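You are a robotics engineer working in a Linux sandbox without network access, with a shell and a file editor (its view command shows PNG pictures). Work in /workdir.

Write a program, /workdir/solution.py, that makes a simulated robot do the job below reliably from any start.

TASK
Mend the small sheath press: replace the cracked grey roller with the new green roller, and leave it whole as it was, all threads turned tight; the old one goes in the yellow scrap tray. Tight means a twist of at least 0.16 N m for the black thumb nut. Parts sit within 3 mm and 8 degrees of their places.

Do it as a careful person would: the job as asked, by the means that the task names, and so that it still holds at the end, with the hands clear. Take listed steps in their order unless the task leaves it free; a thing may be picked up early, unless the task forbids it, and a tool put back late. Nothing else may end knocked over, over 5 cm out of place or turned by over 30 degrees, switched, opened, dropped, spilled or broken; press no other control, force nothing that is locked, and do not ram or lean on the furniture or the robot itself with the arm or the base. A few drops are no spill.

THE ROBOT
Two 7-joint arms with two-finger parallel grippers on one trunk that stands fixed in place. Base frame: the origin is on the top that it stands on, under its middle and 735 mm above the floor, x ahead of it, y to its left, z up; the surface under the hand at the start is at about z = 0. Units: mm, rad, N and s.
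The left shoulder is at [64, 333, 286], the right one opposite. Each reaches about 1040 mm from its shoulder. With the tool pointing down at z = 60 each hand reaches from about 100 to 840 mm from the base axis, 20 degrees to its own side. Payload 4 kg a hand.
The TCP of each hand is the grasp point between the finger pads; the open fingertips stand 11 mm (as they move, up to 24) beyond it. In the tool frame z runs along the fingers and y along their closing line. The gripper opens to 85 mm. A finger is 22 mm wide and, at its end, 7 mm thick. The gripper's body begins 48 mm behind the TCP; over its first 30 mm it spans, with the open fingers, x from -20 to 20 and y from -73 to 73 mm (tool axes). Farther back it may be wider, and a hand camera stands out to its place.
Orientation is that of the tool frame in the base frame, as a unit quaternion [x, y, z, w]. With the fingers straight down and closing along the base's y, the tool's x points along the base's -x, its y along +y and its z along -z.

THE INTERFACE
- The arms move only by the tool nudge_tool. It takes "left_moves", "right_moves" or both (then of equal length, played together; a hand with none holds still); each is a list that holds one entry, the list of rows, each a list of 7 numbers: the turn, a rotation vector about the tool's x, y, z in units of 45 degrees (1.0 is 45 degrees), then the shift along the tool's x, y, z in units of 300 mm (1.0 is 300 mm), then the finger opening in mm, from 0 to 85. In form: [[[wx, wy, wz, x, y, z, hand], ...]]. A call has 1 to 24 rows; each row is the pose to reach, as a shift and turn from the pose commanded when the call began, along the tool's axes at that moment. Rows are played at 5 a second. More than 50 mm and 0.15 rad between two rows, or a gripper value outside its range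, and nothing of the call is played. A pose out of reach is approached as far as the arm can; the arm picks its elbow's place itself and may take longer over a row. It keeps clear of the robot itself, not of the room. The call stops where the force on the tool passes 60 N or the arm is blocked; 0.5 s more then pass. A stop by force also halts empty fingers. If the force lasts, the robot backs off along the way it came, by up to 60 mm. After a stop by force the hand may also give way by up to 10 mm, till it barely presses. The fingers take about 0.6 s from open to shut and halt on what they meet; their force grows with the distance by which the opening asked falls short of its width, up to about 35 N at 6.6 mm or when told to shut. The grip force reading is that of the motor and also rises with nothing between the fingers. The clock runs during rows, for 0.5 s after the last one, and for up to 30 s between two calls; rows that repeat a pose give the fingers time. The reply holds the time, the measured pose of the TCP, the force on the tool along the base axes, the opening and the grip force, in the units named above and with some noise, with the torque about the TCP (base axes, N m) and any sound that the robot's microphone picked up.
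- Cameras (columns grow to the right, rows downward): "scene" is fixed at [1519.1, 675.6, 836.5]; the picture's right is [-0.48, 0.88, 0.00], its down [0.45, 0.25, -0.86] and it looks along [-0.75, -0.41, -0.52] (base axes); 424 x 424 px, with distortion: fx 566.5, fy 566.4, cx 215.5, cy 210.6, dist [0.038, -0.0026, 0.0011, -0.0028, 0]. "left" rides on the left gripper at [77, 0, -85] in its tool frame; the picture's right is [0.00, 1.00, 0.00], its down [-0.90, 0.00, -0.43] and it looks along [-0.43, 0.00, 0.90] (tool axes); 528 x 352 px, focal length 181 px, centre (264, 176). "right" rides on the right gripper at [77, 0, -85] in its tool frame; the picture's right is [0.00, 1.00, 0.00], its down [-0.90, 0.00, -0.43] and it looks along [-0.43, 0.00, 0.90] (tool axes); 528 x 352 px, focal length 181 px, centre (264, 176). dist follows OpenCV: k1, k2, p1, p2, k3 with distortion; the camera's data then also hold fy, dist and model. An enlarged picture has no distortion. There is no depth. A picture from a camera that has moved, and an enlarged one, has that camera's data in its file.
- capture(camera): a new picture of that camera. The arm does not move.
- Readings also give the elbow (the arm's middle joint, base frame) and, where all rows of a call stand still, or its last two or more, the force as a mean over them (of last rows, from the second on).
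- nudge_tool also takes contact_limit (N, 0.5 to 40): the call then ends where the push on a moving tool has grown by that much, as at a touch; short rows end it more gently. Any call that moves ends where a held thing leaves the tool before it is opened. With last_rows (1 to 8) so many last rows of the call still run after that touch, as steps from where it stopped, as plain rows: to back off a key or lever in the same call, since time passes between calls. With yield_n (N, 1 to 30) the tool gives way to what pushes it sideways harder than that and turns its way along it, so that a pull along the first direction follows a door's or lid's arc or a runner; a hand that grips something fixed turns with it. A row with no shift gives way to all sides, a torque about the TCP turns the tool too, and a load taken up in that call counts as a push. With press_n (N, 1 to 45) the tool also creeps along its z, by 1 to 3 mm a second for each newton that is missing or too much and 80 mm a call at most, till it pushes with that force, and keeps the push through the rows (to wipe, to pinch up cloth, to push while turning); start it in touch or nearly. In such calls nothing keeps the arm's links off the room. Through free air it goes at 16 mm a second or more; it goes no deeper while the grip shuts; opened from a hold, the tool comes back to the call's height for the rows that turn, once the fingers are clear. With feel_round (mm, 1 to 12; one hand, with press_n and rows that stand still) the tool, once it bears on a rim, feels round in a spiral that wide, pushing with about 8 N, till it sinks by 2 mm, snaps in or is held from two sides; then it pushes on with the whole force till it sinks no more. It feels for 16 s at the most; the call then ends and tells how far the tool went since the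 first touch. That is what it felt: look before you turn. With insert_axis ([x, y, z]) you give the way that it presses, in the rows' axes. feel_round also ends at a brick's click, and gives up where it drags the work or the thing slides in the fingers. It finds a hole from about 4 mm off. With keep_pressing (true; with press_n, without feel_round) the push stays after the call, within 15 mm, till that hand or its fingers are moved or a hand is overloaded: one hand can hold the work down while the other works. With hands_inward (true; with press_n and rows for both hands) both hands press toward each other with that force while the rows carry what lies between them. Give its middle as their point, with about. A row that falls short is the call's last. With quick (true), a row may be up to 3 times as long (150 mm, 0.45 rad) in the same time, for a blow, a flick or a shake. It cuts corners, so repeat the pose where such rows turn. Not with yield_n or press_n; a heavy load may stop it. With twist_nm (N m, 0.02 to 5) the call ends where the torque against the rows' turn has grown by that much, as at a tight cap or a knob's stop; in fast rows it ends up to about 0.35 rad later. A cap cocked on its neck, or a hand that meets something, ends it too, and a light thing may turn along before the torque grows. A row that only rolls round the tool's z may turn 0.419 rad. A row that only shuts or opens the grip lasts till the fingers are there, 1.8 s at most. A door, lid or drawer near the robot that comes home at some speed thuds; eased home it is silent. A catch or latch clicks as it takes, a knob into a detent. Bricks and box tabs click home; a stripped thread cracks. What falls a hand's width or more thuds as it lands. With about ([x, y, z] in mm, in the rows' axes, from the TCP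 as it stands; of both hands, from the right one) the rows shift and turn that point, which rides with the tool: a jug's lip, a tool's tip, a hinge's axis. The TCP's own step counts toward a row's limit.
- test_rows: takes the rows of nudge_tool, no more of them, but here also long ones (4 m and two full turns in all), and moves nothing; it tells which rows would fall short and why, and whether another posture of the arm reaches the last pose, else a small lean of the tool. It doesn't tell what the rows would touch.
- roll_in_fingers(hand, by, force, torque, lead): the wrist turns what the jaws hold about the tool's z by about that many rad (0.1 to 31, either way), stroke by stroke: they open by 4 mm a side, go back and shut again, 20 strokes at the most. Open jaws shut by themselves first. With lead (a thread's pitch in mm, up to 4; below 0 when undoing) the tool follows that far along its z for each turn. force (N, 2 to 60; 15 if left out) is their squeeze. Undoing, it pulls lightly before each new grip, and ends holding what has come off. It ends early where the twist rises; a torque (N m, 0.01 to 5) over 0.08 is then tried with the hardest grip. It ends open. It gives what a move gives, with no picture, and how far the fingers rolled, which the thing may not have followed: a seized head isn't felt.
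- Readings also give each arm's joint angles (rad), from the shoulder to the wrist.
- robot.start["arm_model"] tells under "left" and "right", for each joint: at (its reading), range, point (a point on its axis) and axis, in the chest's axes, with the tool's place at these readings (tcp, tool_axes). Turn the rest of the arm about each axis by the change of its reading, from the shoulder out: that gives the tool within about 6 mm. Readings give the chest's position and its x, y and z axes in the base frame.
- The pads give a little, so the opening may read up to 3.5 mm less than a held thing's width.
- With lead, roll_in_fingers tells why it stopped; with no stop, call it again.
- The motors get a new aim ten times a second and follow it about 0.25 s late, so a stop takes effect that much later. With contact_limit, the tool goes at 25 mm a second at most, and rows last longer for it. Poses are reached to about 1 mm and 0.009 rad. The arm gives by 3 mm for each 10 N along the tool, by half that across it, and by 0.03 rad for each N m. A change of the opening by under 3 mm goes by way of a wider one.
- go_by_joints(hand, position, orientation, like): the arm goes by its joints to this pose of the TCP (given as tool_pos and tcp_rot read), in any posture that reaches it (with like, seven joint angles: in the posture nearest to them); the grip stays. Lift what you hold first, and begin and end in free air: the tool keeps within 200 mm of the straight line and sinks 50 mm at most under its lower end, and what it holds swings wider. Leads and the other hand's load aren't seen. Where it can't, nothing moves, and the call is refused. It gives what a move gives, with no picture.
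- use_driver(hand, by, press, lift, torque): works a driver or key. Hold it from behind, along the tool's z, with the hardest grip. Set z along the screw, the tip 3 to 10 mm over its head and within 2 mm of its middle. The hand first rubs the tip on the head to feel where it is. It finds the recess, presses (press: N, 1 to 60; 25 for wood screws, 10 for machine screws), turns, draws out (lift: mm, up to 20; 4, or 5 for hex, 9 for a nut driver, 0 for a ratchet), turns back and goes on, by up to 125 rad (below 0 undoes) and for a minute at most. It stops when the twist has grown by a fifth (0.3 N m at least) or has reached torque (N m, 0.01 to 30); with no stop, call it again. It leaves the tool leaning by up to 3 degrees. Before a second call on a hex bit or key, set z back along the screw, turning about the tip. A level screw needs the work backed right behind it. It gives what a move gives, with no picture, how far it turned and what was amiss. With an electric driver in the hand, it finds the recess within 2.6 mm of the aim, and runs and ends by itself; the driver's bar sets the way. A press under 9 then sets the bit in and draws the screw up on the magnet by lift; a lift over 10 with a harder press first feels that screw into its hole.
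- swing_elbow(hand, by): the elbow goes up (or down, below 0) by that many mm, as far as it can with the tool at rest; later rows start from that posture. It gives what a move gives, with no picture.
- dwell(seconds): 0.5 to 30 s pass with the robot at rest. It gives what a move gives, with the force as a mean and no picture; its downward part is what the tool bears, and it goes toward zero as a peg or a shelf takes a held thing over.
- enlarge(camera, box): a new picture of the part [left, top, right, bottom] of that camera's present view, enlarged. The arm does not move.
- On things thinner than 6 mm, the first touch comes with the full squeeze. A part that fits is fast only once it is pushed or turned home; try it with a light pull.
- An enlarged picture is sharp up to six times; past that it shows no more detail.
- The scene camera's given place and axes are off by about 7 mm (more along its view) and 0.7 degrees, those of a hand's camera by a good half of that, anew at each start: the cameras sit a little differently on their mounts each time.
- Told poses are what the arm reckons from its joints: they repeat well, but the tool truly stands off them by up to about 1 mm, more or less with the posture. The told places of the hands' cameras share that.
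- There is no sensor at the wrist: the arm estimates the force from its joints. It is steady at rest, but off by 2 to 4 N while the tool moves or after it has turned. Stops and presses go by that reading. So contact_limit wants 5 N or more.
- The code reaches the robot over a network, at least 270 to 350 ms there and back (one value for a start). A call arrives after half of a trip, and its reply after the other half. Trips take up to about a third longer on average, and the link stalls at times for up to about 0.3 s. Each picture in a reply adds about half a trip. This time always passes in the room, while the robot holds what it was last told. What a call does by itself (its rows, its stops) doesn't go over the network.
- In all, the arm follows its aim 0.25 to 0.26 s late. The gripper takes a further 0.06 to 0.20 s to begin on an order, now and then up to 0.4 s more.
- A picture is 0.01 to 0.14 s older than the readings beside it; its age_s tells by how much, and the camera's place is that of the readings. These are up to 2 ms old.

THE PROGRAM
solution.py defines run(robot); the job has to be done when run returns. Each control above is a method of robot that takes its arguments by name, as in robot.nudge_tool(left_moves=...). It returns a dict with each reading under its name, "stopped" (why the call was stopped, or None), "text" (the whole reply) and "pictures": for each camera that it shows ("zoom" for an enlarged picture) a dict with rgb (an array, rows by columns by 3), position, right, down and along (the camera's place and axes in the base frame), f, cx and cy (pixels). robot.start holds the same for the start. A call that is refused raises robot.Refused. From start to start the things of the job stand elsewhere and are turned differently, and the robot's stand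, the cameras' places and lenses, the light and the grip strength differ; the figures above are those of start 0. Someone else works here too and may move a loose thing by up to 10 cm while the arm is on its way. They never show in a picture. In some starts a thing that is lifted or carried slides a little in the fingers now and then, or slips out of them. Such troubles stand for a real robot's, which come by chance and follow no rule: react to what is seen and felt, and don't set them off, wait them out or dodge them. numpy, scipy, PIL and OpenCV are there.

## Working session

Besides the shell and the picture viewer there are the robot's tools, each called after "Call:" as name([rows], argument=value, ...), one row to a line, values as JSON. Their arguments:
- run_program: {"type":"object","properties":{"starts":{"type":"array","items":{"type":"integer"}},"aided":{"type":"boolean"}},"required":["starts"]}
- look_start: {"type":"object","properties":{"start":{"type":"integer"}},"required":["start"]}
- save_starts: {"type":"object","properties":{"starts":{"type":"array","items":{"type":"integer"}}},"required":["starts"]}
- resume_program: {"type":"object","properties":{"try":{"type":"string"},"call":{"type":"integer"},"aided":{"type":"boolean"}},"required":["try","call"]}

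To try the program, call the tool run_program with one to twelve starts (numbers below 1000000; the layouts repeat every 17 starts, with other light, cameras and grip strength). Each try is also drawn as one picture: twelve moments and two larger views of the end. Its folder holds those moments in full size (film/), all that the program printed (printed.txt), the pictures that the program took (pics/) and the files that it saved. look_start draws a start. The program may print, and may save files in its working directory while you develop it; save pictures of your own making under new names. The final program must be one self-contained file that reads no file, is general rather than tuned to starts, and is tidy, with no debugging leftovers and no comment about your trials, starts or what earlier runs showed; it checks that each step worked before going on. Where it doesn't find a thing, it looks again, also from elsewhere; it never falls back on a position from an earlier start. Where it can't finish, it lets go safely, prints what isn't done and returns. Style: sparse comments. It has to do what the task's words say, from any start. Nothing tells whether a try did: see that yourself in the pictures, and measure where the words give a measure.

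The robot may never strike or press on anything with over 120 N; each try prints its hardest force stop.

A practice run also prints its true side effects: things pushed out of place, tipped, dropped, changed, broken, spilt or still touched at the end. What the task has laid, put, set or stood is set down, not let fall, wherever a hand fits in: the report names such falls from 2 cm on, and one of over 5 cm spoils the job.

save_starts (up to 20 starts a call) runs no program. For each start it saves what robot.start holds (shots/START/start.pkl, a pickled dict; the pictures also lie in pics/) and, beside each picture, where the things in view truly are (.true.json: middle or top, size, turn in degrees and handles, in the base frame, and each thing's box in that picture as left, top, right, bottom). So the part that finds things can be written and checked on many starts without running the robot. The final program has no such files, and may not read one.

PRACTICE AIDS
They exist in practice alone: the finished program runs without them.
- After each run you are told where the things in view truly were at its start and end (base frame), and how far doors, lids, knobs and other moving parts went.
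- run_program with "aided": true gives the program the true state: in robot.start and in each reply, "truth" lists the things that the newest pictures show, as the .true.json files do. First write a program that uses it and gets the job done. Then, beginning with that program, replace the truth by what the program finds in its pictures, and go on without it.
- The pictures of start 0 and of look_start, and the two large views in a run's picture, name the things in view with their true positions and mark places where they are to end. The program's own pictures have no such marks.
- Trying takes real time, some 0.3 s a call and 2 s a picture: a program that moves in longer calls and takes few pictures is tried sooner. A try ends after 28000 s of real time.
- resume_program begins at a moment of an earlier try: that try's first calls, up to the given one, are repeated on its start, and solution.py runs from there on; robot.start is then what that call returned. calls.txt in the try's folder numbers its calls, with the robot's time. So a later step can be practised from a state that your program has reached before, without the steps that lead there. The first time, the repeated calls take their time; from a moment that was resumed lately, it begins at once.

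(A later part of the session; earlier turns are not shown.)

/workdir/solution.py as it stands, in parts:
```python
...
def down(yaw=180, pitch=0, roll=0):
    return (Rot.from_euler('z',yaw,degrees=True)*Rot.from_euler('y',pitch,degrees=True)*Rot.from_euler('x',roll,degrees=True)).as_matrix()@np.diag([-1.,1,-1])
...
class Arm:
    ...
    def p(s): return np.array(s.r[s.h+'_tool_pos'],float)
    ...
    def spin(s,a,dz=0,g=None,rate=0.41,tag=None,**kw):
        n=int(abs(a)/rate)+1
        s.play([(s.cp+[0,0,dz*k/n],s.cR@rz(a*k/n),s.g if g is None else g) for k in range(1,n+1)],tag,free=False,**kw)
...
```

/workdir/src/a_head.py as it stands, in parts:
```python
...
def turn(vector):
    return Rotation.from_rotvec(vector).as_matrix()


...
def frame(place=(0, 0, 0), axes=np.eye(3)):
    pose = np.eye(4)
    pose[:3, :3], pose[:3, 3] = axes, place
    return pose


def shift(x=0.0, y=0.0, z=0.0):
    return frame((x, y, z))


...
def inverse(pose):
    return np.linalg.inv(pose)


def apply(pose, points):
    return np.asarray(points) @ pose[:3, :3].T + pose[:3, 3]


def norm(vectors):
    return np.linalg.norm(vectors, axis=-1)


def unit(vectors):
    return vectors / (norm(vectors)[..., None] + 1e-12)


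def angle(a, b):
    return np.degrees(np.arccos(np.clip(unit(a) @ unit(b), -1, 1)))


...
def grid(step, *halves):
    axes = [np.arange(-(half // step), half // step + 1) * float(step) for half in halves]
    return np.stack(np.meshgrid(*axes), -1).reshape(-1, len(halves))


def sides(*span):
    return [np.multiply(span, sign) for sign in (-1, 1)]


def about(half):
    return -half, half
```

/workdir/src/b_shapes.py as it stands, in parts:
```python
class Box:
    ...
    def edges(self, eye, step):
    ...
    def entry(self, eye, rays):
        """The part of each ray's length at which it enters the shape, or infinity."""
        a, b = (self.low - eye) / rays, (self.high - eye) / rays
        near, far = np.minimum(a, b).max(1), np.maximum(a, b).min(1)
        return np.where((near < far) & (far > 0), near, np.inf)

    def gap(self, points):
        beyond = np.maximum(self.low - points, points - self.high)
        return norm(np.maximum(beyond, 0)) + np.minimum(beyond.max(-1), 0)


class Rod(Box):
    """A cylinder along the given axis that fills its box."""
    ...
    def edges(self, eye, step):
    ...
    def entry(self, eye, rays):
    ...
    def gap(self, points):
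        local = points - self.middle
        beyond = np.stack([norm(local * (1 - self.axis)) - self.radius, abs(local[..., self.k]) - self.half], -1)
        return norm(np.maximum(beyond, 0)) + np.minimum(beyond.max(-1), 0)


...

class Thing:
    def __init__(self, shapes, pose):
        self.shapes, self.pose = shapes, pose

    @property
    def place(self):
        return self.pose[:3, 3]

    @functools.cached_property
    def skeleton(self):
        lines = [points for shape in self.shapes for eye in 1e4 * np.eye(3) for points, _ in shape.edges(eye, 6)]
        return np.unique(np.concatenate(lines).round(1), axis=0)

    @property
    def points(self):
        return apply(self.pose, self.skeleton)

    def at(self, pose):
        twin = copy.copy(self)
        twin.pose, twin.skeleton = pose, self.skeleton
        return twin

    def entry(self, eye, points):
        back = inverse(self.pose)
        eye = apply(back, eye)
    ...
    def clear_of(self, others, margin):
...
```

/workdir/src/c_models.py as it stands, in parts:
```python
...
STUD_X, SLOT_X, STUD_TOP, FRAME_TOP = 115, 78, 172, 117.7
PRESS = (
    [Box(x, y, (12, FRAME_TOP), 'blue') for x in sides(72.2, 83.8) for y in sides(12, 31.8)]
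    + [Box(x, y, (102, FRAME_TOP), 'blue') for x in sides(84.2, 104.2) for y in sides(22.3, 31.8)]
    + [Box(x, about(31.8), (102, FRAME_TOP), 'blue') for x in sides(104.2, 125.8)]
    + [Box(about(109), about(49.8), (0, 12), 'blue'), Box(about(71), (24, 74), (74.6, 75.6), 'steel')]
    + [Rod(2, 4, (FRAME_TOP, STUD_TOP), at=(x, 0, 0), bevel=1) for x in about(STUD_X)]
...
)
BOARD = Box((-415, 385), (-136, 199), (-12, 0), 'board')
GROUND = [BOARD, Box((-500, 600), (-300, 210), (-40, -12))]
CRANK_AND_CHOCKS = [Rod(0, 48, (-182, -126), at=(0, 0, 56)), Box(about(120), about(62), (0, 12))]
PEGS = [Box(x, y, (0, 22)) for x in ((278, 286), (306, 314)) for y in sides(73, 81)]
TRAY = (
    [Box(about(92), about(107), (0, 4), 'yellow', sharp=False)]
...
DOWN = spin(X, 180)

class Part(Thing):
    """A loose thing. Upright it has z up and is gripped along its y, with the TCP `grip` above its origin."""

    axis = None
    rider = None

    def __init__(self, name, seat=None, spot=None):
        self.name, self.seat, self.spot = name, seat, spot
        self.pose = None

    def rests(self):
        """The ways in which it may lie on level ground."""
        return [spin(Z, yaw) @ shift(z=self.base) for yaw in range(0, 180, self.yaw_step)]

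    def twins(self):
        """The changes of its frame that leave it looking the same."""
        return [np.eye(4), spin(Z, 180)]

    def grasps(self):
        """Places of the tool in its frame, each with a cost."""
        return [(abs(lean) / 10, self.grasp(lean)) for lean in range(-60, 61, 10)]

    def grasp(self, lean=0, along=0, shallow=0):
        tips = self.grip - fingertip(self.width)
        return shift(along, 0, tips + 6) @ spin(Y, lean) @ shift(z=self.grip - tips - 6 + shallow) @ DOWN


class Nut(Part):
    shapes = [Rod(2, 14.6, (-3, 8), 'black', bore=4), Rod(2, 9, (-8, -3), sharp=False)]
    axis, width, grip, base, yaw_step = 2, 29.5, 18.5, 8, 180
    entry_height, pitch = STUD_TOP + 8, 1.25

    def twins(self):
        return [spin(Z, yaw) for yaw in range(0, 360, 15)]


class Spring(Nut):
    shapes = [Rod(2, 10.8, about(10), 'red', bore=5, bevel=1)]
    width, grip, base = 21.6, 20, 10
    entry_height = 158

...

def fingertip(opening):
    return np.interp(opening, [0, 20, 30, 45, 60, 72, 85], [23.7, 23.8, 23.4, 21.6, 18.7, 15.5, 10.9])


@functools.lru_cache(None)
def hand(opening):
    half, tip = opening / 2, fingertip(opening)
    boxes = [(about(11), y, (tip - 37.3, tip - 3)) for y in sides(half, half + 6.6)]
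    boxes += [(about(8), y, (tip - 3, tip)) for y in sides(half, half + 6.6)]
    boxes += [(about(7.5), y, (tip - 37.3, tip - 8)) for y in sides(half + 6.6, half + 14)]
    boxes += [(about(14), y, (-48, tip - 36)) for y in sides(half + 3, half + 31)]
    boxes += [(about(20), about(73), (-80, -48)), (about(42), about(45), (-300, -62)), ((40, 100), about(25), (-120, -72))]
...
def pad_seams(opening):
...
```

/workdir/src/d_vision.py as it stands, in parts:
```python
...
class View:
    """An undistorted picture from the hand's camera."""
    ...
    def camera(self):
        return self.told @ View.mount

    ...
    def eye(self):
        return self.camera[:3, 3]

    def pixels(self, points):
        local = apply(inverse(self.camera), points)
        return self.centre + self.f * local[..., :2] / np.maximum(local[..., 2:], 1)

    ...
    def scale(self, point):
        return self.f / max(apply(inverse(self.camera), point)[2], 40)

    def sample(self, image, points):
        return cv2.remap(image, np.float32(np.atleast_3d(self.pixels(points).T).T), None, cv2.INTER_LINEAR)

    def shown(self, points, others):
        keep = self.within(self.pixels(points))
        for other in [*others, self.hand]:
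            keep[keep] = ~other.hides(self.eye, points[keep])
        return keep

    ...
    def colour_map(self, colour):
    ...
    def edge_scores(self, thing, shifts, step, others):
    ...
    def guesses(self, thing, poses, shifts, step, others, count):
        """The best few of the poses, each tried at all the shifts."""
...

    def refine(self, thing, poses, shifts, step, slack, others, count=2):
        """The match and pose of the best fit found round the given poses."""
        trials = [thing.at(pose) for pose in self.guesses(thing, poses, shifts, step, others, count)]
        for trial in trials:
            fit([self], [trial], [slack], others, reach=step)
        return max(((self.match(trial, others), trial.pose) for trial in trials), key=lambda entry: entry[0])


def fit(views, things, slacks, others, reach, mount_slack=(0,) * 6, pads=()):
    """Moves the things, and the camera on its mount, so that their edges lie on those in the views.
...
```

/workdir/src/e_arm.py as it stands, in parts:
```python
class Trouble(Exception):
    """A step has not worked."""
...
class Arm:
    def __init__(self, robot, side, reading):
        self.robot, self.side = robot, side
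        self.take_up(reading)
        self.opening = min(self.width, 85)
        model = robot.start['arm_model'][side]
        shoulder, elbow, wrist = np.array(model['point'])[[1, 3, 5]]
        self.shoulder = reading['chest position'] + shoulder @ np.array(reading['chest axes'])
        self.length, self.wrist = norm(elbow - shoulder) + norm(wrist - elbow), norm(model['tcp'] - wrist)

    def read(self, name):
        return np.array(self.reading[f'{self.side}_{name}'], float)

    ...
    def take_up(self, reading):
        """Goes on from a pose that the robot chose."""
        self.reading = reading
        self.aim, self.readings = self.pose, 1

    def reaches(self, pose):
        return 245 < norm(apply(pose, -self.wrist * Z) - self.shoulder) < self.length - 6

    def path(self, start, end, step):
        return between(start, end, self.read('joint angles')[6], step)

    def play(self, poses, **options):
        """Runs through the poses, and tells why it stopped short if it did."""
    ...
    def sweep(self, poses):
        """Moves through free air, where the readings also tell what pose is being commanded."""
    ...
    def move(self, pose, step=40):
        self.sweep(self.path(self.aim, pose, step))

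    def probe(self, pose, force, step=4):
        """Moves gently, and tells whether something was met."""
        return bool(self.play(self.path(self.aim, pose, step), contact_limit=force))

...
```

```bash
cd /workdir; python3 - <<'E'
s=open('src/c_models.py').read()
a=s.index('class Part(Thing)');b=s.index('def fingertip')
s=s[:a]+'''class Part(Thing):
    """A loose thing. Upright, it has its z up and its origin `base` above the ground.

    It is gripped along its y, where it is `width` wide, with the TCP `grip` above its origin.
    On its way down to its seat it first meets the press with its origin at the height `mouth`."""

    offset = 0
    slack = (3, 3, 1, 1.5, 1.5, 5)

    def __init__(self, name, seat=None, spot=None):
        self.name, self.seat, self.spot = name, seat, spot
        self.pose = None

    def rests(self):
        """The ways in which it may lie on level ground."""
        return [spin(Z, yaw) @ shift(z=self.base) for yaw in range(0, 180, self.yaw_step)]

    def twins(self):
        """The changes of its frame that leave it looking the same."""
        return [np.eye(4), spin(Z, 180)]

    def grasp(self, lean=0, along=0, shallow=0):
        """A place of the tool in its frame."""
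        contact = max(self.grip - 18, 0)
        return shift(self.offset + along, 0, contact) @ spin(Y, lean) @ shift(z=self.grip - contact + shallow) @ DOWN

    def grasps(self):
        return [(abs(lean) / 10, self.grasp(lean)) for lean in range(-60, 61, 10)]


class Nut(Part):
    shapes = [Rod(2, 14.6, (-3, 8), 'black', bore=4), Rod(2, 9, (-8, -3), sharp=False)]
    width, grip, base, yaw_step, mouth = 29.5, 18.5, 8, 180, STUD_TOP + 8
    slack = (3, 3, 1, 1.5, 1.5, 0)
    pitch, thread_start = 1.25, 177.6

    def twins(self):
        return [spin(Z, yaw) for yaw in range(0, 360, 15)]


class Spring(Part):
    shapes = [Rod(2, 10.8, about(10), 'red', bore=5, bevel=1)]
    width, grip, base, yaw_step, mouth = 21.6, 20, 10, 180, 158
    slack, twins = Nut.slack, Nut.twins


class Bar(Part):
    shapes = [Box(about(132), about(13), about(4.9), 'steel')] + [Rod(2, 5.2, about(4.9), at=(x, 0, 0)) for x in about(STUD_X)]
    width, grip, base, yaw_step, mouth = 26, 20.8, 5, 3, STUD_TOP + 5
    slack = (3, 3, 1, 2, 0.5, 2)
    offset = 22  # This brings one of its holes under the camera.

    def grasps(self):
        return [(abs(lean) / 10 + abs(along) / 20, self.grasp(lean, along))
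                for lean in range(-40, 41, 10) for along in range(-80, 41, 20)]


class Block(Part):
    bare = (
        [Box(x, about(15.9), (5, 26), 'brass') for x in sides(7.1, 10.6)]
        + [Box(about(7.1), about(10.2), (0, 26), 'brass'), Rod(2, 3.5, (26, 42.5), 'brass')]
    )
    shapes = sprung = bare + [Rod(2, 11.5, (26, 46), 'red', sharp=False)]
    width, grip, base, yaw_step, mouth = 32, 38.2, 0, 15, FRAME_TOP
    slack = (3, 3, 1, 4, 4, 5)
    spring_seat = shift(z=36)


class Roller(Part):
    width, grip, base, yaw_step, mouth = 40, 14, 20, 5, FRAME_TOP + 10
    slack = (3, 3, 3, 0, 4, 3)

    def __init__(self, colour, seat, spot):
        super().__init__(f'{colour} roller', seat, spot)
        self.shapes = [Rod(0, 19.9, about(66), colour, bevel=1.5), Rod(0, 13, about(71.2)), Rod(0, 9.9, about(83.5))]

    def twins(self):
        return [twin @ spin(X, roll) for twin in super().twins() for roll in range(-36, 37, 3)]

    def grasps(self):
        return [(abs(lean) / 30 + (along / 20) ** 2 + shallow / 2, self.grasp(lean, along, shallow))
                for lean in range(-45, 46, 5) for along in range(-45, 46, 15) for shallow in (0, 3, 5)]


class Tray(Part):
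    shapes = (
        [Box(about(92), about(107), (0, 4), 'yellow', sharp=False)]
        + [Box(x, about(110), (0, 30), 'yellow') for x in sides(92, 95)]
        + [Box(about(95), y, (0, 30), 'yellow') for y in sides(107, 110)]
    )
    base, yaw_step, floor = 0, 4, 4


'''+s[b:]
a=s.index('TRAY = (');b=s.index('DOWN = ')
s=s[:a]+s[b:]
s=s.replace("BOARD = Box(","""FITTED_PARTS = (
    [Box(about(132), about(13), (151.5, 161.5), 'steel'), Rod(0, 20, about(66), 'grey', at=(0, 0, 96))]
    + [Rod(2, 14.6, (167, 178), 'black', at=(x, 0, 0)) for x in about(STUD_X)]
)
BOARD = Box(""")
open('src/c_models.py','w').write(s)
s=open('src/b_shapes.py').read()
s=s.replace('''    @functools.cached_property
    def skeleton(self):
        lines = [points for shape in self.shapes for eye in 1e4 * np.eye(3) for points, _ in shape.edges(eye, 6)]
        return np.unique(np.concatenate(lines).round(1), axis=0)

    @property
    def points(self):
        return apply(self.pose, self.skeleton)
''','''    @property
    def points(self):
        return apply(self.pose, skeleton(tuple(self.shapes)))
''').replace("twin.pose, twin.skeleton = pose, self.skeleton","twin.pose = pose").replace('''class Thing:''','''@functools.lru_cache(None)
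def skeleton(shapes):
    lines = [points for shape in shapes for eye in 1e4 * np.eye(3) for points, _ in shape.edges(eye, 6)]
    return np.unique(np.concatenate(lines).round(1), axis=0)


class Thing:''')
open('src/b_shapes.py','w').write(s)
s=open('src/d_vision.py').read()
s=s.replace("""        return cv2.remap(image, np.float32(np.atleast_3d(self.pixels(points).T).T), None, cv2.INTER_LINEAR)
""","""        pixels = np.float32(self.pixels(points)).reshape(len(points), -1, 2)
        return cv2.remap(image, pixels, None, cv2.INTER_LINEAR).reshape(points.shape[:-1] + image.shape[2:])
""")
s=s.replace('''    def refine(self''','''    def likely(self, thing, shifts):
        """Those of the shifts that put the thing's middle most among its colour."""
        middle, breadth = thing.points.mean(0), np.ptp(skeleton(tuple(thing.shapes)), axis=0)[:2].min()
        spread_out = cv2.GaussianBlur(self.colour_map(thing.shapes[0].colour), None, 0.2 * breadth * self.scale(middle))
        amount = self.sample(spread_out, middle + shifts)
        best = np.argsort(-amount)[:2500]
        return shifts[best[amount[best] > 0.08]]

    def refine(self''')
open('src/d_vision.py','w').write(s)
s=open('src/e_arm.py').read()
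s=s.replace("""        self.length, self.wrist = norm(elbow - shoulder) + norm(wrist - elbow), norm(model['tcp'] - wrist)
""","""        self.links = norm(elbow - shoulder), norm(wrist - elbow), norm(model['tcp'] - wrist)
""").replace("""    def reaches(self, pose):
        return 245 < norm(apply(pose, -self.wrist * Z) - self.shoulder) < self.length - 6
""","""    def reaches(self, poses):
        upper, fore, tool = self.links
        along = poses[..., :3, 2]
        stretch = poses[..., :3, 3] - tool * along - self.shoulder
        length = norm(stretch)
        slope = np.arccos(np.clip((fore ** 2 + length ** 2 - upper ** 2) / (2 * fore * length), -1, 1))
        bend = np.arccos((unit(stretch) * along).sum(-1)) - 0.6 * slope
        return (length > 245) & (length < upper + fore - 6) & (bend < 1.97)
""")
open('src/e_arm.py','w').write(s)
E
cat > src/f_cell.py <<'E'

GOOD_MATCH = 0.45
HOVER = 55
HELD_SLACK = (3, 0.4, 3, 0.7, 5, 0.7)
FIRST_LOOKS = ((520, 220, 380), (480, 20, 400), (480, 420, 380))
POSTURE = (0.5, 0.3, 0.5, 1.3, -0.2, 1.5, 0)
BOARD_LOOKS = ((300, 20), (120, 130), (-120, 130), (-300, 20), (-100, -90), (130, -90), (430, 20))


def raised(pose, by):
    return shift(z=by) @ pose


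def padded(points, margin):
    return np.concatenate([points - margin, points + margin])


class Cell:
    """The arm and what it knows of its work place: looking, planning, picking up and setting down."""

    def __init__(self, robot, parts):
        self.robot, self.parts = robot, parts
        self.arm = self.press = self.held = self.hold = None

    def others(self, part=None):
        return [self.press] + [other for other in self.parts if other is not part and other.pose is not None]

    def obstacles(self, part=None):
        return [Thing(shapes, self.press.pose) for shapes in (GROUND, CRANK_AND_CHOCKS, PEGS)] + self.others(part)

    def on_press(self, pose):
        return inverse(self.press.pose) @ pose

    def look(self, points=None):
        view = self.arm.look(points)
        if self.held:
            self.held.pose = view.tool @ self.hold
        return view

    def get_ready(self):
        """Takes the right hand out of the way, finds the press and calibrates the left hand's camera on it."""
        right = Arm(self.robot, 'right', self.robot.start)
        right.play(right.path(right.aim, shift(-40, -260, max(400 - right.aim[2, 3], 0)) @ right.aim, 40))
        self.arm = Arm(self.robot, 'left', right.reading)
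        pads = []
        for place in FIRST_LOOKS:
            self.arm.take_up(self.robot.go_by_joints(hand='left', position=list(place), orientation=[1, 0, 0, 0], like=list(POSTURE)))
            pads = pads or self.calibrate_on_pads()
            if self.find_press():
                return self.measure_press(pads)
        raise Trouble('the press was not found')

    def calibrate_on_pads(self):
        pads = []
        for opening in (45, 85):
            self.arm.grip(opening)
            self.arm.grip(opening)
            for sign in (-1, 1):
                pad = apply(self.arm.pose, [0, sign * (opening / 2 + 3), fingertip(opening) - 18])
                view = self.look(padded(pad[None], 22))
                view.hand = Thing(pad_seams(self.arm.width), view.tool)
                pads.append((view, view.hand))
        shifts = grid(1.5, 13.5, 13.5, 15)
        scores = sum(view.edge_scores(pad, shifts @ view.told[:3, :3].T, 1.5, []) for view, pad in pads)
        View.mount = frame(-shifts[scores.argmax()])
        fit([], [], [], [], 1.5, (3, 3, 3, 0.3, 0.3, 0.3), pads)
        return pads

    def find_press(self):
        view = self.look()
        whole = Thing(PRESS + FITTED_PARTS, shift(*view.tool[:2, 3], 12))
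        shifts = view.likely(whole, grid(6, 330, 330, 0))
        if not len(shifts):
            return False
        for pose in view.guesses(whole, [whole.pose @ spin(Z, yaw) for yaw in range(0, 360, 6)], shifts, 6, [], 4):
            zoom = self.look(padded(whole.at(pose).points, 15))
            poses = [pose @ spin(Z, yaw + flip) for yaw in range(-6, 7, 2) for flip in (0, 180)]
            match, pose = zoom.refine(whole, poses, grid(2, 12, 12, 4), 2, (3, 3, 3, 0, 0, 2), [])
            if match > GOOD_MATCH:
                self.press = Thing(PRESS, pose)
                outward = pose[:3, 0] @ (pose[:3, 3] - self.arm.shoulder) > 0
                self.facing = (pose @ spin(Z, 0 if outward else 180) @ DOWN)[:3, :3]
                return True
        return False

    def measure_press(self, pads):
        fitted = [part for part in self.parts if part.name in FITTED]
        for part in fitted:
            part.pose = self.press.pose @ part.seat
        views = []
        for x, height, yaw in ((0, 280, 90), (0, 280, -90), (0, 280, 0), (STUD_X, 235, 0), (-STUD_X, 235, 0)):
            self.travel(frame(apply(self.press.pose, [x, 0, height]), turn(Z * np.radians(yaw)) @ self.facing))
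            near = norm(self.press.points - apply(self.press.pose, [x, 0, 130])) < (60 if x else 200)
            views.append(self.look(padded(self.press.points[near], 25)))
        board = apply(self.press.pose, grid(10, 150, 130, 0) + [0, 50, 0])
        View.white = np.median(np.concatenate([view.sample(view.rgb, board[view.shown(board, self.others())]) for view in views[:3]]), axis=0)
        for view in views:
            view.maps.clear()
        clues = [part for part in fitted if isinstance(part, (Nut, Bar))]
        rest = [part for part in fitted if part not in clues]
        for reach in (3, 1):
            fit(views, [self.press, *clues], [(3, 3, 3, 0, 0, 2)] + [part.slack for part in clues], rest, reach,
                (1, 1, 1, 0.4, 0.4, 0.4), pads)
        if min(view.match(self.press, fitted) for view in views) < 0.8 * GOOD_MATCH:
            raise Trouble('the press could not be measured')
        for part in fitted:
            part.pose = self.press.pose @ part.seat

    def free(self, tool, margin):
        if not self.arm.reaches(tool):
            return False
        moving = [hand(round(max(self.arm.width, self.arm.opening))).at(tool)]
        if self.held:
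            moving.append(self.held.at(tool @ self.hold))
        return all(thing.clear_of(self.obstacles(self.held), margin) for thing in moving)

    def lifted(self, tool, height):
        lack = max(height - self.on_press(tool)[2, 3], 0)
        straight_up = raised(tool, lack)
        return straight_up if self.arm.reaches(straight_up) else tool @ shift(z=lack / min(tool[2, 2], -0.5))

    def travel(self, goal):
        """Goes up, across and down, as low as is clear of everything."""
        arm = self.arm
        for margin, height in itertools.product((12, 5), (0, 70, 100, 140, 180, 210, 240, 270)):
            start, end = self.lifted(arm.aim, height), self.lifted(goal, height)
            if all(self.free(pose, margin) for pose in [start] + arm.path(start, end, 15)):
                legs = [leg for leg in ((arm.aim, start), (start, end), (end, goal)) if not np.allclose(*leg)]
                arm.sweep([pose for leg in legs for pose in arm.path(*leg, 30 if self.held else 45)] or [goal])
                return self.check_grip()
        raise Trouble('there is no clear way')

    def vantage(self, point, distance, yaw=0):
        axis = np.cross(unit((point - self.arm.shoulder) * [1, 1, 0]), Z)
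        poses = [frame(point, turn(axis * np.radians(lean)) @ turn(Z * np.radians(yaw)) @ self.facing) @ shift(z=-distance)
                 for lean in range(0, 61, 3)]
        return next((pose for pose in poses if self.arm.reaches(pose @ shift(z=15)) and self.free(pose, 15)), None)

    def track(self, part, reach=10):
        """Measures the part where it is thought to be, and tells whether it is there."""
        view = self.look(padded(part.points, reach))
        turns = [spin(Z, yaw) for yaw in (-part.yaw_step, 0, part.yaw_step)] if part.slack[5] else [np.eye(4)]
        tilts = [spin(Y, tilt) for tilt in ((-10, 0, 10) if isinstance(part, Block) else (0,))]
        poses = [part.pose @ a @ b for a in turns for b in tilts]
        match, pose = view.refine(part, poses, grid(2, reach, reach, 0), 2, part.slack, self.others(part))
        if match > GOOD_MATCH:
            part.pose = pose
        return match > GOOD_MATCH

    def scan(self, part, point):
        """Searches the present view round the point for the part."""
        view = self.look()
        step = 5 if isinstance(part, Tray) else 3
        places = point * [1, 1, 0] + self.press.place * Z + grid(step, 190, 190, 0)
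        floors = [self.obstacles()[0]] + [other for other in self.others(part) if isinstance(other, Tray)]
        sky = point + 1e6 * Z
        places[:, 2] += (1 - np.min([floor.entry(sky, places).min(0) for floor in floors], axis=0)).clip(-2e-5) * 1e6
        taken = np.min([other.gap(places + 12 * Z) for other in self.others(part)], axis=0) < 5
        middle = frame(point * [1, 1, 0] + self.press.place * Z, self.press.pose[:3, :3])
        poses = [middle @ rest for rest in part.rests()]
        shifts = view.likely(part.at(poses[0]), places[~taken] - middle[:3, 3])
        found = view.guesses(part, poses, shifts, step, [], 4) if len(shifts) else []
        before = part.pose
        for part.pose in found:
            if self.track(part, 8):
                return True
        part.pose = before
        return False

    def seek(self, part, first=None):
        """Looks for the part, first where it was and then all over the board."""
        points = [apply(self.press.pose, [x, y, 0]) for x, y in BOARD_LOOKS]
        first = apply(self.press.pose, [*first, 0]) if part.pose is None else part.place
        first = first * [1, 1, 0] + self.press.place * Z
        looks = [(first, 0), (first, 80), (first, -80)] + [(point, 0) for point in sorted(points, key=lambda point: norm(point - first))]
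        for point, yaw in looks:
            poses = [self.vantage(point, distance, yaw) for distance in (190, 250)]
            poses = [pose for pose in poses if pose is not None]
            if poses:
                self.arm.opening = 85
                self.travel(poses[0])
                if self.scan(part, point):
                    return
        raise Trouble(f'the {part.name} was not found')

    def awkward(self, tools):
        """A cost for leaning the tool and for turning the wrist far."""
        lean = np.degrees(np.arccos(np.clip(-tools[..., 2, 2], -1, 1)))
        yaw = np.degrees(np.arccos(np.clip(unit(tools[..., :3, 0] * [1, 1, 0]) @ self.facing[:, 0], -1, 1)))
        return lean / 8 + yaw / 100 + 100 * (yaw > 140)

    def fits(self, part, tool, opening):
        """Whether the open hand can come to the tool's pose and shut on the part there."""
        obstacles = self.obstacles(part)
        return (all(self.arm.reaches(tool @ shift(z=-back)) for back in (0, HOVER))
                and hand(round(part.width)).at(tool).clear_of(obstacles, 1)
                and all(hand(opening).at(tool @ shift(z=-back)).clear_of([*obstacles, part], 1.5) for back in (0, 15, 35, HOVER)))

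    def levelled(self, part):
        """The part's pose, set upright about the place of the grip if it leans only a little."""
        pose, pivot = part.pose, shift(z=max(part.grip - 18, 0))
        if angle(pose[:3, 2], Z) > 7:
            return pose
        lean = np.cross(pose[:3, 2], Z) @ pose[:3, :3]
        return pose @ pivot @ frame(axes=turn(lean)) @ inverse(pivot)

    def plan_grasp(self, part):
        costs, grasps = (np.array(column) for column in zip(*part.grasps()))
        twins = np.array(part.twins())
        tools = self.levelled(part) @ twins[:, None] @ grasps
        costs = (costs + self.awkward(tools))[..., None] + [0, 1]
        costs[~self.arm.reaches(tools)] = np.inf
        for twin, grasp, tight in zip(*np.unravel_index(np.argsort(costs, axis=None), costs.shape)):
            if costs[twin, grasp, tight] > 100:
                break
            opening = round(part.width + (9 if tight else 16))
            if self.fits(part, tools[twin, grasp], opening):
                return twins[twin], grasps[grasp], opening
        raise Trouble(f'the {part.name} cannot be gripped where it lies')

    def approach(self, part):
        """Brings the open fingers round the part."""
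        for _ in range(5):
            twin, grasp, self.arm.opening = self.plan_grasp(part)
            planned = self.levelled(part) @ twin @ grasp
            self.travel(planned @ shift(z=-HOVER))
            if not self.track(part):
                self.seek(part)
                continue
            tool = self.levelled(part) @ twin @ grasp
            if norm(tool[:3, 3] - planned[:3, 3]) < 6 and self.fits(part, tool, self.arm.opening):
                part.pose = part.pose @ twin
                self.arm.move(tool @ shift(z=-35))
                self.arm.probe(tool, 10)
                if norm(self.arm.pose[:3, 3] - tool[:3, 3]) > 3:
                    raise Trouble(f'the fingers met something at the {part.name}')
                return
        raise Trouble(f'the {part.name} does not stay in its place')

    def pick(self, part):
        self.approach(part)
        self.gape = self.arm.opening
        self.arm.grip(0)
        if abs(self.arm.width - part.width + 0.5) > 3:
            raise Trouble(f'the fingers missed the {part.name}')
        self.take(part, inverse(self.arm.pose) @ part.pose)

    def take(self, part, hold):
        """Lifts the gripped part clear."""
        hold[1, 3] = 0
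        self.held = part
        self.hold = frame(hold[:3, 3], turn(np.cross(hold[:3, 1], -Y)) @ hold[:3, :3])
        self.lift()
        self.check_hold()

    def lift(self):
        part = self.held
        x, y, z = self.on_press(self.arm.pose @ self.hold)[:3, 3]
        rise = part.mouth + 14 - z if abs(x) < 140 and abs(y) < 40 else 35
        goal = raised(self.arm.aim, max(rise, 5))
        for force in (12, 20, 25):
            stopped = self.arm.probe(goal, force, 5)
            self.check_grip()
            if not stopped:
                return
        raise Trouble(f'the {part.name} is stuck')

    def check_grip(self):
        if self.held and self.arm.width < self.held.width - 6:
            part, self.held = self.held, None
            part.pose = self.arm.pose @ self.hold
            raise Trouble(f'the {part.name} has slipped out')

    def check_hold(self):
        """Measures how the part sits in the fingers."""
        part = self.held
        points = part.at(self.arm.pose @ self.hold).points
        views = [self.look(padded(points, 8))]
        ahead = apply(inverse(self.arm.pose), points)[:, 0]
        if ahead.max() > 50:
            views.append(self.look(padded(points[ahead > min(ahead.max(), 105) - 35], 8)))
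        pivot = shift(z=max(part.grip - 18, 0))
        slack = np.multiply(HELD_SLACK, np.array(part.slack) > 0)
        for reach, leans in ((4, [0]), (16, range(-30, 31, 5))):
            poses = [part.pose @ pivot @ spin(Y, lean) @ inverse(pivot) for lean in leans]
            shifts = grid(2, reach, 0, reach) @ views[0].tool[:3, :3].T
            match, pose = views[0].refine(part, poses, shifts, 2, slack, [])
            if match > GOOD_MATCH + (0.1 if reach < 10 else 0):
                part.pose = pose
                fit(views, [part], [slack], [], 1.5)
                self.hold = inverse(views[0].tool) @ part.pose
                return
        raise Trouble(f'the {part.name} does not sit in the fingers as it should')

    def tool_for(self, pose):
        """The handiest pose of the tool that gives the held part this pose."""
        tools = [pose @ twin @ inverse(self.hold) for twin in Part.twins(self.held)]
        return min(tools, key=self.awkward)

    def room_at(self, pose):
        """Whether the held part can be set down so, leaving room to grip it and its neighbours."""
        part, tool = self.held, self.tool_for(pose)
        there, loose = part.at(pose), self.obstacles(part)[1:]
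        hands = [hand(round(other.width + 16)).at(other.pose @ other.grasp()) for other in self.others(part)[1:]
                 if not isinstance(other, Tray) and other.place[2] < self.press.place[2] + 30]
        plain = min([pose @ twin @ part.grasp() for twin in Part.twins(part)], key=self.awkward)
        return (there.clear_of(loose, 12) and there.clear_of(hands, 5)
                and all(self.arm.reaches(raised(pose, up)) for pose in (tool, plain) for up in (0, HOVER))
                and all(hand(round(part.width + 16)).at(pose).clear_of(loose, 7) for pose in (tool, plain)))

    def free_spot(self, view=None):
        part = self.held
        offsets = grid(10, 500, 300)
        for x, y in part.spot + offsets[np.argsort(norm(offsets))]:
            pose = self.press.pose @ shift(x, y, part.base)
            half = np.ptp(skeleton(tuple(part.shapes)), axis=0) / 2
            foot = grid(4, half[0] + 8, half[1] + 22, 0) + [x, y, -1]
            if BOARD.gap(foot).max() > 0 or not self.room_at(pose):
                continue
            if view:
                foot = apply(self.press.pose, foot + Z)
                foot = foot[view.shown(foot, self.others())]
                if len(foot) and np.mean(view.sample(view.colour_map('board'), foot) < 0.2) > 0.06:
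                    continue
            return pose
        raise Trouble(f'there is no room for the {part.name}')

    def park(self):
        """Stands the held part on a bare place of the board."""
        self.travel(raised(self.tool_for(self.free_spot()), HOVER))
        self.set_down(self.free_spot(self.look()))

    def set_down(self, pose):
        self.travel(raised(self.tool_for(pose), 20))
        self.check_hold()
        tool = self.tool_for(pose)
        self.arm.move(raised(tool, 8))
        self.arm.probe(raised(tool, -1.5), 8, 3)
        self.check_grip()
        if self.arm.pose[2, 3] - tool[2, 3] > 3:
            raise Trouble(f'the {self.held.name} met something on its way down')
        self.let_go()

    def let_go(self):
        part, self.held = self.held, None
        part.pose = self.arm.pose @ self.hold
        self.arm.grip(part.width + 12)
        self.back_off()
        if not self.track(part):
            self.seek(part)

    def back_off(self):
        self.arm.probe(self.arm.aim @ shift(z=-20), 15, 5)
        self.arm.move(self.arm.aim @ shift(z=20 - HOVER))

E
cat > src/g_job.py <<'E'

TIGHT = 0.3
FITTED = ('near nut', 'far nut', 'top bar', 'near block', 'far block', 'grey roller')


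class Repair(Cell):
    def __init__(self, robot):
        self.nuts = [Nut('near nut', shift(-STUD_X, 0, 170.5), (-205, 145)), Nut('far nut', shift(STUD_X, 0, 170.5), (185, 160))]
        self.bar = Bar('top bar', shift(z=156.5), (10, 155))
        self.blocks = [Block('near block', shift(-SLOT_X, 0, 105), (-245, 155)), Block('far block', shift(SLOT_X, 0, 105), (-160, 145))]
        self.old, self.new = Roller('grey', shift(z=96), (175, 95)), Roller('green', shift(z=96), (175, 95))
        self.tray = Tray('scrap tray')
        super().__init__(robot, [*self.nuts, self.bar, *self.blocks, self.old, self.new, self.tray])

    def steps(self):
        yield 'finding the green roller', self.seek, self.new, BOARD_LOOKS[0]
        yield 'finding the scrap tray', self.seek, self.tray, BOARD_LOOKS[3]
        for nut in self.nuts:
            yield f'undoing the {nut.name}', self.unscrew, nut
        for part in (self.bar, *self.blocks):
            yield f'taking off the {part.name}', self.take_off, part
        yield 'scrapping the grey roller', self.scrap
        for part in (self.new, *self.blocks, self.bar, *self.nuts):
            yield f'fitting the {part.name}', self.mount, part
        for nut in self.nuts:
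            yield f'tightening the {nut.name}', self.tighten, nut

    def off_seat(self, part):
        """How far the part is from its seat: sideways, upwards and in its lean."""
        pose = inverse(part.seat) @ self.on_press(part.pose)
        lean = abs(90 - angle(pose[:3, 0], Z)) if isinstance(part, Roller) else angle(pose[:3, 2], Z)
        return norm(pose[:2, 3]), pose[2, 3], lean

    def seated(self, part):
        sideways, up, lean = self.off_seat(part)
        return sideways < 2.5 and -2.5 < up < (10 if isinstance(part, Nut) else 1.8) and lean < 7

    def over_nut(self, nut):
        """Centres the open fingers on the nut at their present height and turn."""
        self.arm.opening = 44
        place = nut.place * [1, 1, 0] + self.arm.pose[2, 3] * Z
        self.arm.move(frame(place, self.facing), 10)

    def unscrew(self, nut):
        if not self.seated(nut):
            return self.take_off(nut)
        self.approach(nut)
        for _ in range(4):
            if 'come off' in self.arm.roll(by=-31, lead=-nut.pitch, force=30):
                place = nut.place * [1, 1, 0] + self.arm.pose[2, 3] * Z
                self.arm.aim = frame(place, self.arm.aim[:3, :3])
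                self.arm.take_up(self.arm.reading)
                self.take(nut, inverse(nut.grasp()))
                return self.park()
            self.over_nut(nut)
        raise Trouble(f'the {nut.name} does not come off')

    def take_off(self, part):
        if self.on_press(part.pose)[2, 3] > 40:
            self.pick(part)
            self.park()

    def scrapped(self):
        return (abs(apply(inverse(self.tray.pose), self.old.points)).max(0) < (92, 107, 48)).all()

    def scrap(self):
        if not self.scrapped():
            self.seek(self.tray)
            self.pick(self.old)
            for _ in range(4):
                before = self.tray.place
                self.travel(raised(self.tool_for(self.place_in_tray()), 110))
                if not self.track(self.tray) and not self.scan(self.tray, before):
                    self.seek(self.tray)
                if norm(self.tray.place - before) < 8:
                    break
            self.set_down(self.place_in_tray())
            self.arm.move(raised(self.arm.aim, 90))
            if not self.track(self.tray):
                self.seek(self.tray)
        if not self.scrapped():
            raise Trouble('the grey roller does not lie in the tray')

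    def place_in_tray(self):
        for x, roll in itertools.product((0, 20, -20, 40, -40), (0, 10, -10, 20, -20)):
            pose = self.tray.pose @ shift(x, 0, self.tray.floor + self.old.base) @ spin(Z, 90) @ spin(X, roll)
            if self.fits(self.old.at(pose), self.tool_for(pose), 52):
                return pose
        raise Trouble('the tray is out of reach')

    def mount(self, part):
        for _ in range(3):
            if self.seated(part):
                return
            self.pick(part)
            seat = self.press.pose @ part.seat
            tool = self.tool_for(seat)
            if angle(tool[:3, 2], -Z) < 9 and norm(apply(self.hold, apply(part.grasp(), [0, 0, 0]))) < 9:
                self.insert(part)
            else:
                self.park()
        if not self.seated(part):
            raise Trouble(f'the {part.name} does not sit in its place')

    def sight_seat(self, part):
        """The part's seat, from a look at the press from where the hand now is."""
        press = self.press.at(self.press.pose)
        aim = apply(self.arm.pose, [60 if isinstance(part, (Bar, Roller)) else 0, 0, 0])
        near = (norm((press.points - aim)[:, :2]) < 65) & (press.points[:, 2] > press.place[2] + 100)
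        view = self.look(padded(press.points[near], 5))
        fit([view], [press], [(1.5, 1.5, 0.2, 0, 0, 0.05)], self.others()[1:], 1.5)
        if view.match(press, self.others()[1:]) < 0.7 * GOOD_MATCH:
            raise Trouble('the press is not where it was')
        return press.pose @ part.seat

    def insert(self, part):
        arm = self.arm
        depth = part.mouth - part.seat[2, 3]
        self.travel(raised(self.tool_for(self.press.pose @ part.seat), depth + 16))
        self.check_hold()
        tool = self.tool_for(self.sight_seat(part))
        arm.move(raised(tool, depth + 6), 5)
        self.check_grip()
        if isinstance(part, Nut):
            tool = raised(tool, part.thread_start - part.seat[2, 3])
        for _ in range(4):
            self.lower(tool)
            if self.caught() if isinstance(part, Nut) else arm.pose[2, 3] - tool[2, 3] < 1.8:
                return self.let_go()
            if isinstance(part, Nut):
                self.lower(tool)
            if not self.feel_for_way_in(part, tool):
                break
            tool = frame((arm.pose - tool)[:3, 3] * [1, 1, 0]) @ tool
        raise Trouble(f'the {part.name} does not go in')

    def lower(self, tool):
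        for force in (8, 8, 8):
            before = self.arm.pose[2, 3]
            met = self.arm.probe(raised(tool, -2), force, 3)
            self.check_grip()
            if not met or before - self.arm.pose[2, 3] < 1:
                return

    def caught(self):
        """Whether the thread holds the nut against a light pull."""
        level = self.arm.pose[2, 3]
        rest = raised(self.arm.aim, level - self.arm.aim[2, 3])
        self.arm.play([rest, raised(rest, 2), raised(rest, 4)])
        caught = self.arm.pose[2, 3] - level < 2
        if caught:
            self.arm.play([rest])
        return caught

    def feel_for_way_in(self, part, tool):
        """Rubs the part round in a widening spiral, lightly pressed down, till it sinks."""
        level = self.arm.pose[2, 3]
        pressed = raised(tool, level - 2 - tool[2, 3])
        turns = np.arange(1, 11) / 10
        for ring in range(7):
            ring = 0.5 * (ring + turns) * np.exp(2j * np.pi * turns)
            across = 0.2 if isinstance(part, Roller) else 1
            self.arm.play([pressed @ shift(point.real, across * point.imag) for point in ring], contact_limit=14)
            self.check_grip()
            if self.arm.pose[2, 3] < level - 0.9:
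                return True
        return False

    def tighten(self, nut):
        self.approach(nut)
        for _ in range(5):
            stop = self.arm.roll(by=25, lead=nut.pitch, torque=TIGHT)
            if stop:
                break
            self.over_nut(nut)
        self.over_nut(nut)
        self.back_off()
        if not self.track(nut) or abs(self.off_seat(nut)[1]) > 2.5:
            raise Trouble(f'the {nut.name} has not run down')

    def recover(self):
        """Empties the hand safely and lifts it clear."""
        if self.held:
            self.lift()
            self.park()
        else:
            self.arm.grip(min(max(self.arm.width, self.arm.opening) + 6, 85))
            self.back_off()

    def run(self):
        self.get_ready()
        for name, action, *details in self.steps():
            print(name)
            for attempt in range(5):
                try:
                    if attempt:
                        self.recover()
                    action(*details)
                    break
                except Trouble as trouble:
                    print(' ', trouble)
            else:
                raise Trouble(f'not done: {name}')
        self.travel(self.lifted(self.arm.aim, 280))


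def run(robot):
    try:
        Repair(robot).run()
    except Trouble as trouble:
        print(trouble)
E
cat > dev/trace.py <<'E'


# ---- development tracing ----
import pickle as _pk, time as _time, builtins as _bi
np.set_printoptions(precision=1, suppress=True, linewidth=250)
_S = dict(t=0, n=0, truth=[], job=None, f=None)
def _log(*a):
    if _S['f'] is None: _S['f'] = open('log.txt', 'w')
    _bi.print(f"{_S['t']:7.1f}", *a, file=_S['f'], flush=True)
def print(*a):
    _log('##', *a)
    if str(a[0]).startswith((' ', 'not', 'Not')) : _bi.print(int(_S['t']), *a)
def _e(P):
    return np.r_[P[:3, 3], Rotation.from_matrix(P[:3, :3]).as_euler('ZYX', degrees=True)]
def _truth(part):
    key = {'Nut': 'nut', 'Bar': 'bar', 'Block': 'block', 'Spring': 'spring', 'Tray': 'tray'}.get(type(part).__name__) or part.name
    c = [t for t in _S['truth'] if key in t['name'] and 'centre' in t]
    if not c or part.pose is None: return ''
    mid = apply(part.pose, [0, 0, {'block': 21.2, 'tray': 15}.get(key, 0)])
    t = min(c, key=lambda t: norm(t['centre'] - mid))
    return f"true {t['centre']} {t['yaw']} tilt {t['tilt']} err {mid - t['centre']}"
class _Robot:
    def __init__(s, r): s.r = r; s.start = r.start; s.Refused = r.Refused; s.k = 0
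    def __getattr__(s, name):
        def call(**kw):
            r = getattr(s.r, name)(**kw); s.k += 1
            if 'pictures' in r and r['pictures']:
                _S['truth'] = r.get('truth') or []
                job = _S['job']; pic = dict(list(r['pictures'].values())[0])
                pic['rgb'] = cv2.imencode('.png', pic['rgb'])[1]
                _S['n'] = s.k
                _pk.dump(dict(pic=pic, w=job.arm.width, truth=_S['truth'], mount=View.mount, white=View.white, press=job.press and job.press.pose,
                              parts={p.name: p.pose for p in job.parts}, held=job.held and job.held.name, hold=job.hold), open(f'v{s.k:04d}.pkl', 'wb'))
            elif 'clock' in r:
                _S['t'] = r['clock']
                R = Rotation.from_quat(r['left_tcp_rot']).as_matrix()
                extra = [l[:260] for l in r['text'].split('\n') if not l.startswith(('right_', 'left_', 'chest', 'clock', 'left joint', 'right joint', 'stopped in', 'left joints'))]
                opts = {k: v for k, v in kw.items() if 'moves' not in k and k not in ('hand', 'like', 'position', 'orientation')}
                rows = kw.get('left_moves', [[]])[0]
                _log(f'  {s.k}', name[:5], len(rows), opts or '', _e(frame(r['left_tool_pos'], R @ DOWN[:3, :3])), 'F', r['left_ft_force'], 'w', r['left_grip_width'], 'q', np.array(r['left_joint angles'])[[0, 2, 5, 6]],
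                     ('CONTACT' if "row's line" in (r['stopped'] or '') else (r['stopped'] or '')[:300]), *extra)
            return r
        return call
def _wrap(cls, name, after):
    f = getattr(cls, name)
    def g(self, *a, **k):
        t = _time.process_time()
        out = f(self, *a, **k)
        after(self, a, out, _time.process_time() - t)
        return out
    setattr(cls, name, g)
_wrap(View, 'refine', lambda s, a, o, t: _S.update(m=round(o[0], 2)))
_wrap(Cell, 'track', lambda s, a, o, t: _log('track', _S['n'], a[0].name, _S['m'], _e(a[0].pose), _truth(a[0])))
_wrap(Cell, 'check_hold', lambda s, a, o, t: _log('hold', _S['n'], s.held.name, _S['m'], _e(DOWN @ s.hold), _truth(s.held)))
_wrap(Cell, 'scan', lambda s, a, o, t: _log('scan', a[0].name, o, round(t, 1)))
_wrap(Cell, 'plan_grasp', lambda s, a, o, t: _log('plan', _e(o[0])[3:], _e(o[1] @ DOWN), o[2], round(t, 1)))
_wrap(Cell, 'find_press', lambda s, a, o, t: _log('find_press', o, _S.get('m'), s.press and _e(s.press.pose), round(t, 1)))
_wrap(Cell, 'measure_press', lambda s, a, o, t: _log('press', _e(s.press.pose), 'mount', _e(View.mount), View.white))
_wrap(Cell, 'free_spot', lambda s, a, o, t: _log('spot', s.on_press(o)[:3, 3], round(t, 1)))
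_wrap(Repair, 'sight_seat', lambda s, a, o, t: _log('seat', _S['n'], (inverse(a[0].seat) @ s.on_press(o))[:3, 3], 'tool', _e(s.tool_for(o) @ DOWN)))
_init = Cell.__init__
def _init2(s, *a): _init(s, *a); _S['job'] = s
Cell.__init__ = _init2
_run = run
def run(robot):
    try: _run(_Robot(robot))
    except Exception:
        import traceback; _log(traceback.format_exc()); raise
E
cat > build.sh <<'E'
#!/bin/sh
cd /workdir
cat src/[a-z]_*.py > final.py
if [ "$1" = final ]; then cp final.py solution.py; else cat final.py dev/trace.py $1 > solution.py; fi
python3 -c "import ast;ast.parse(open('solution.py').read())" && wc -l final.py
E
chmod +x build.sh; ./build.sh
```

```text
1242 final.py
```

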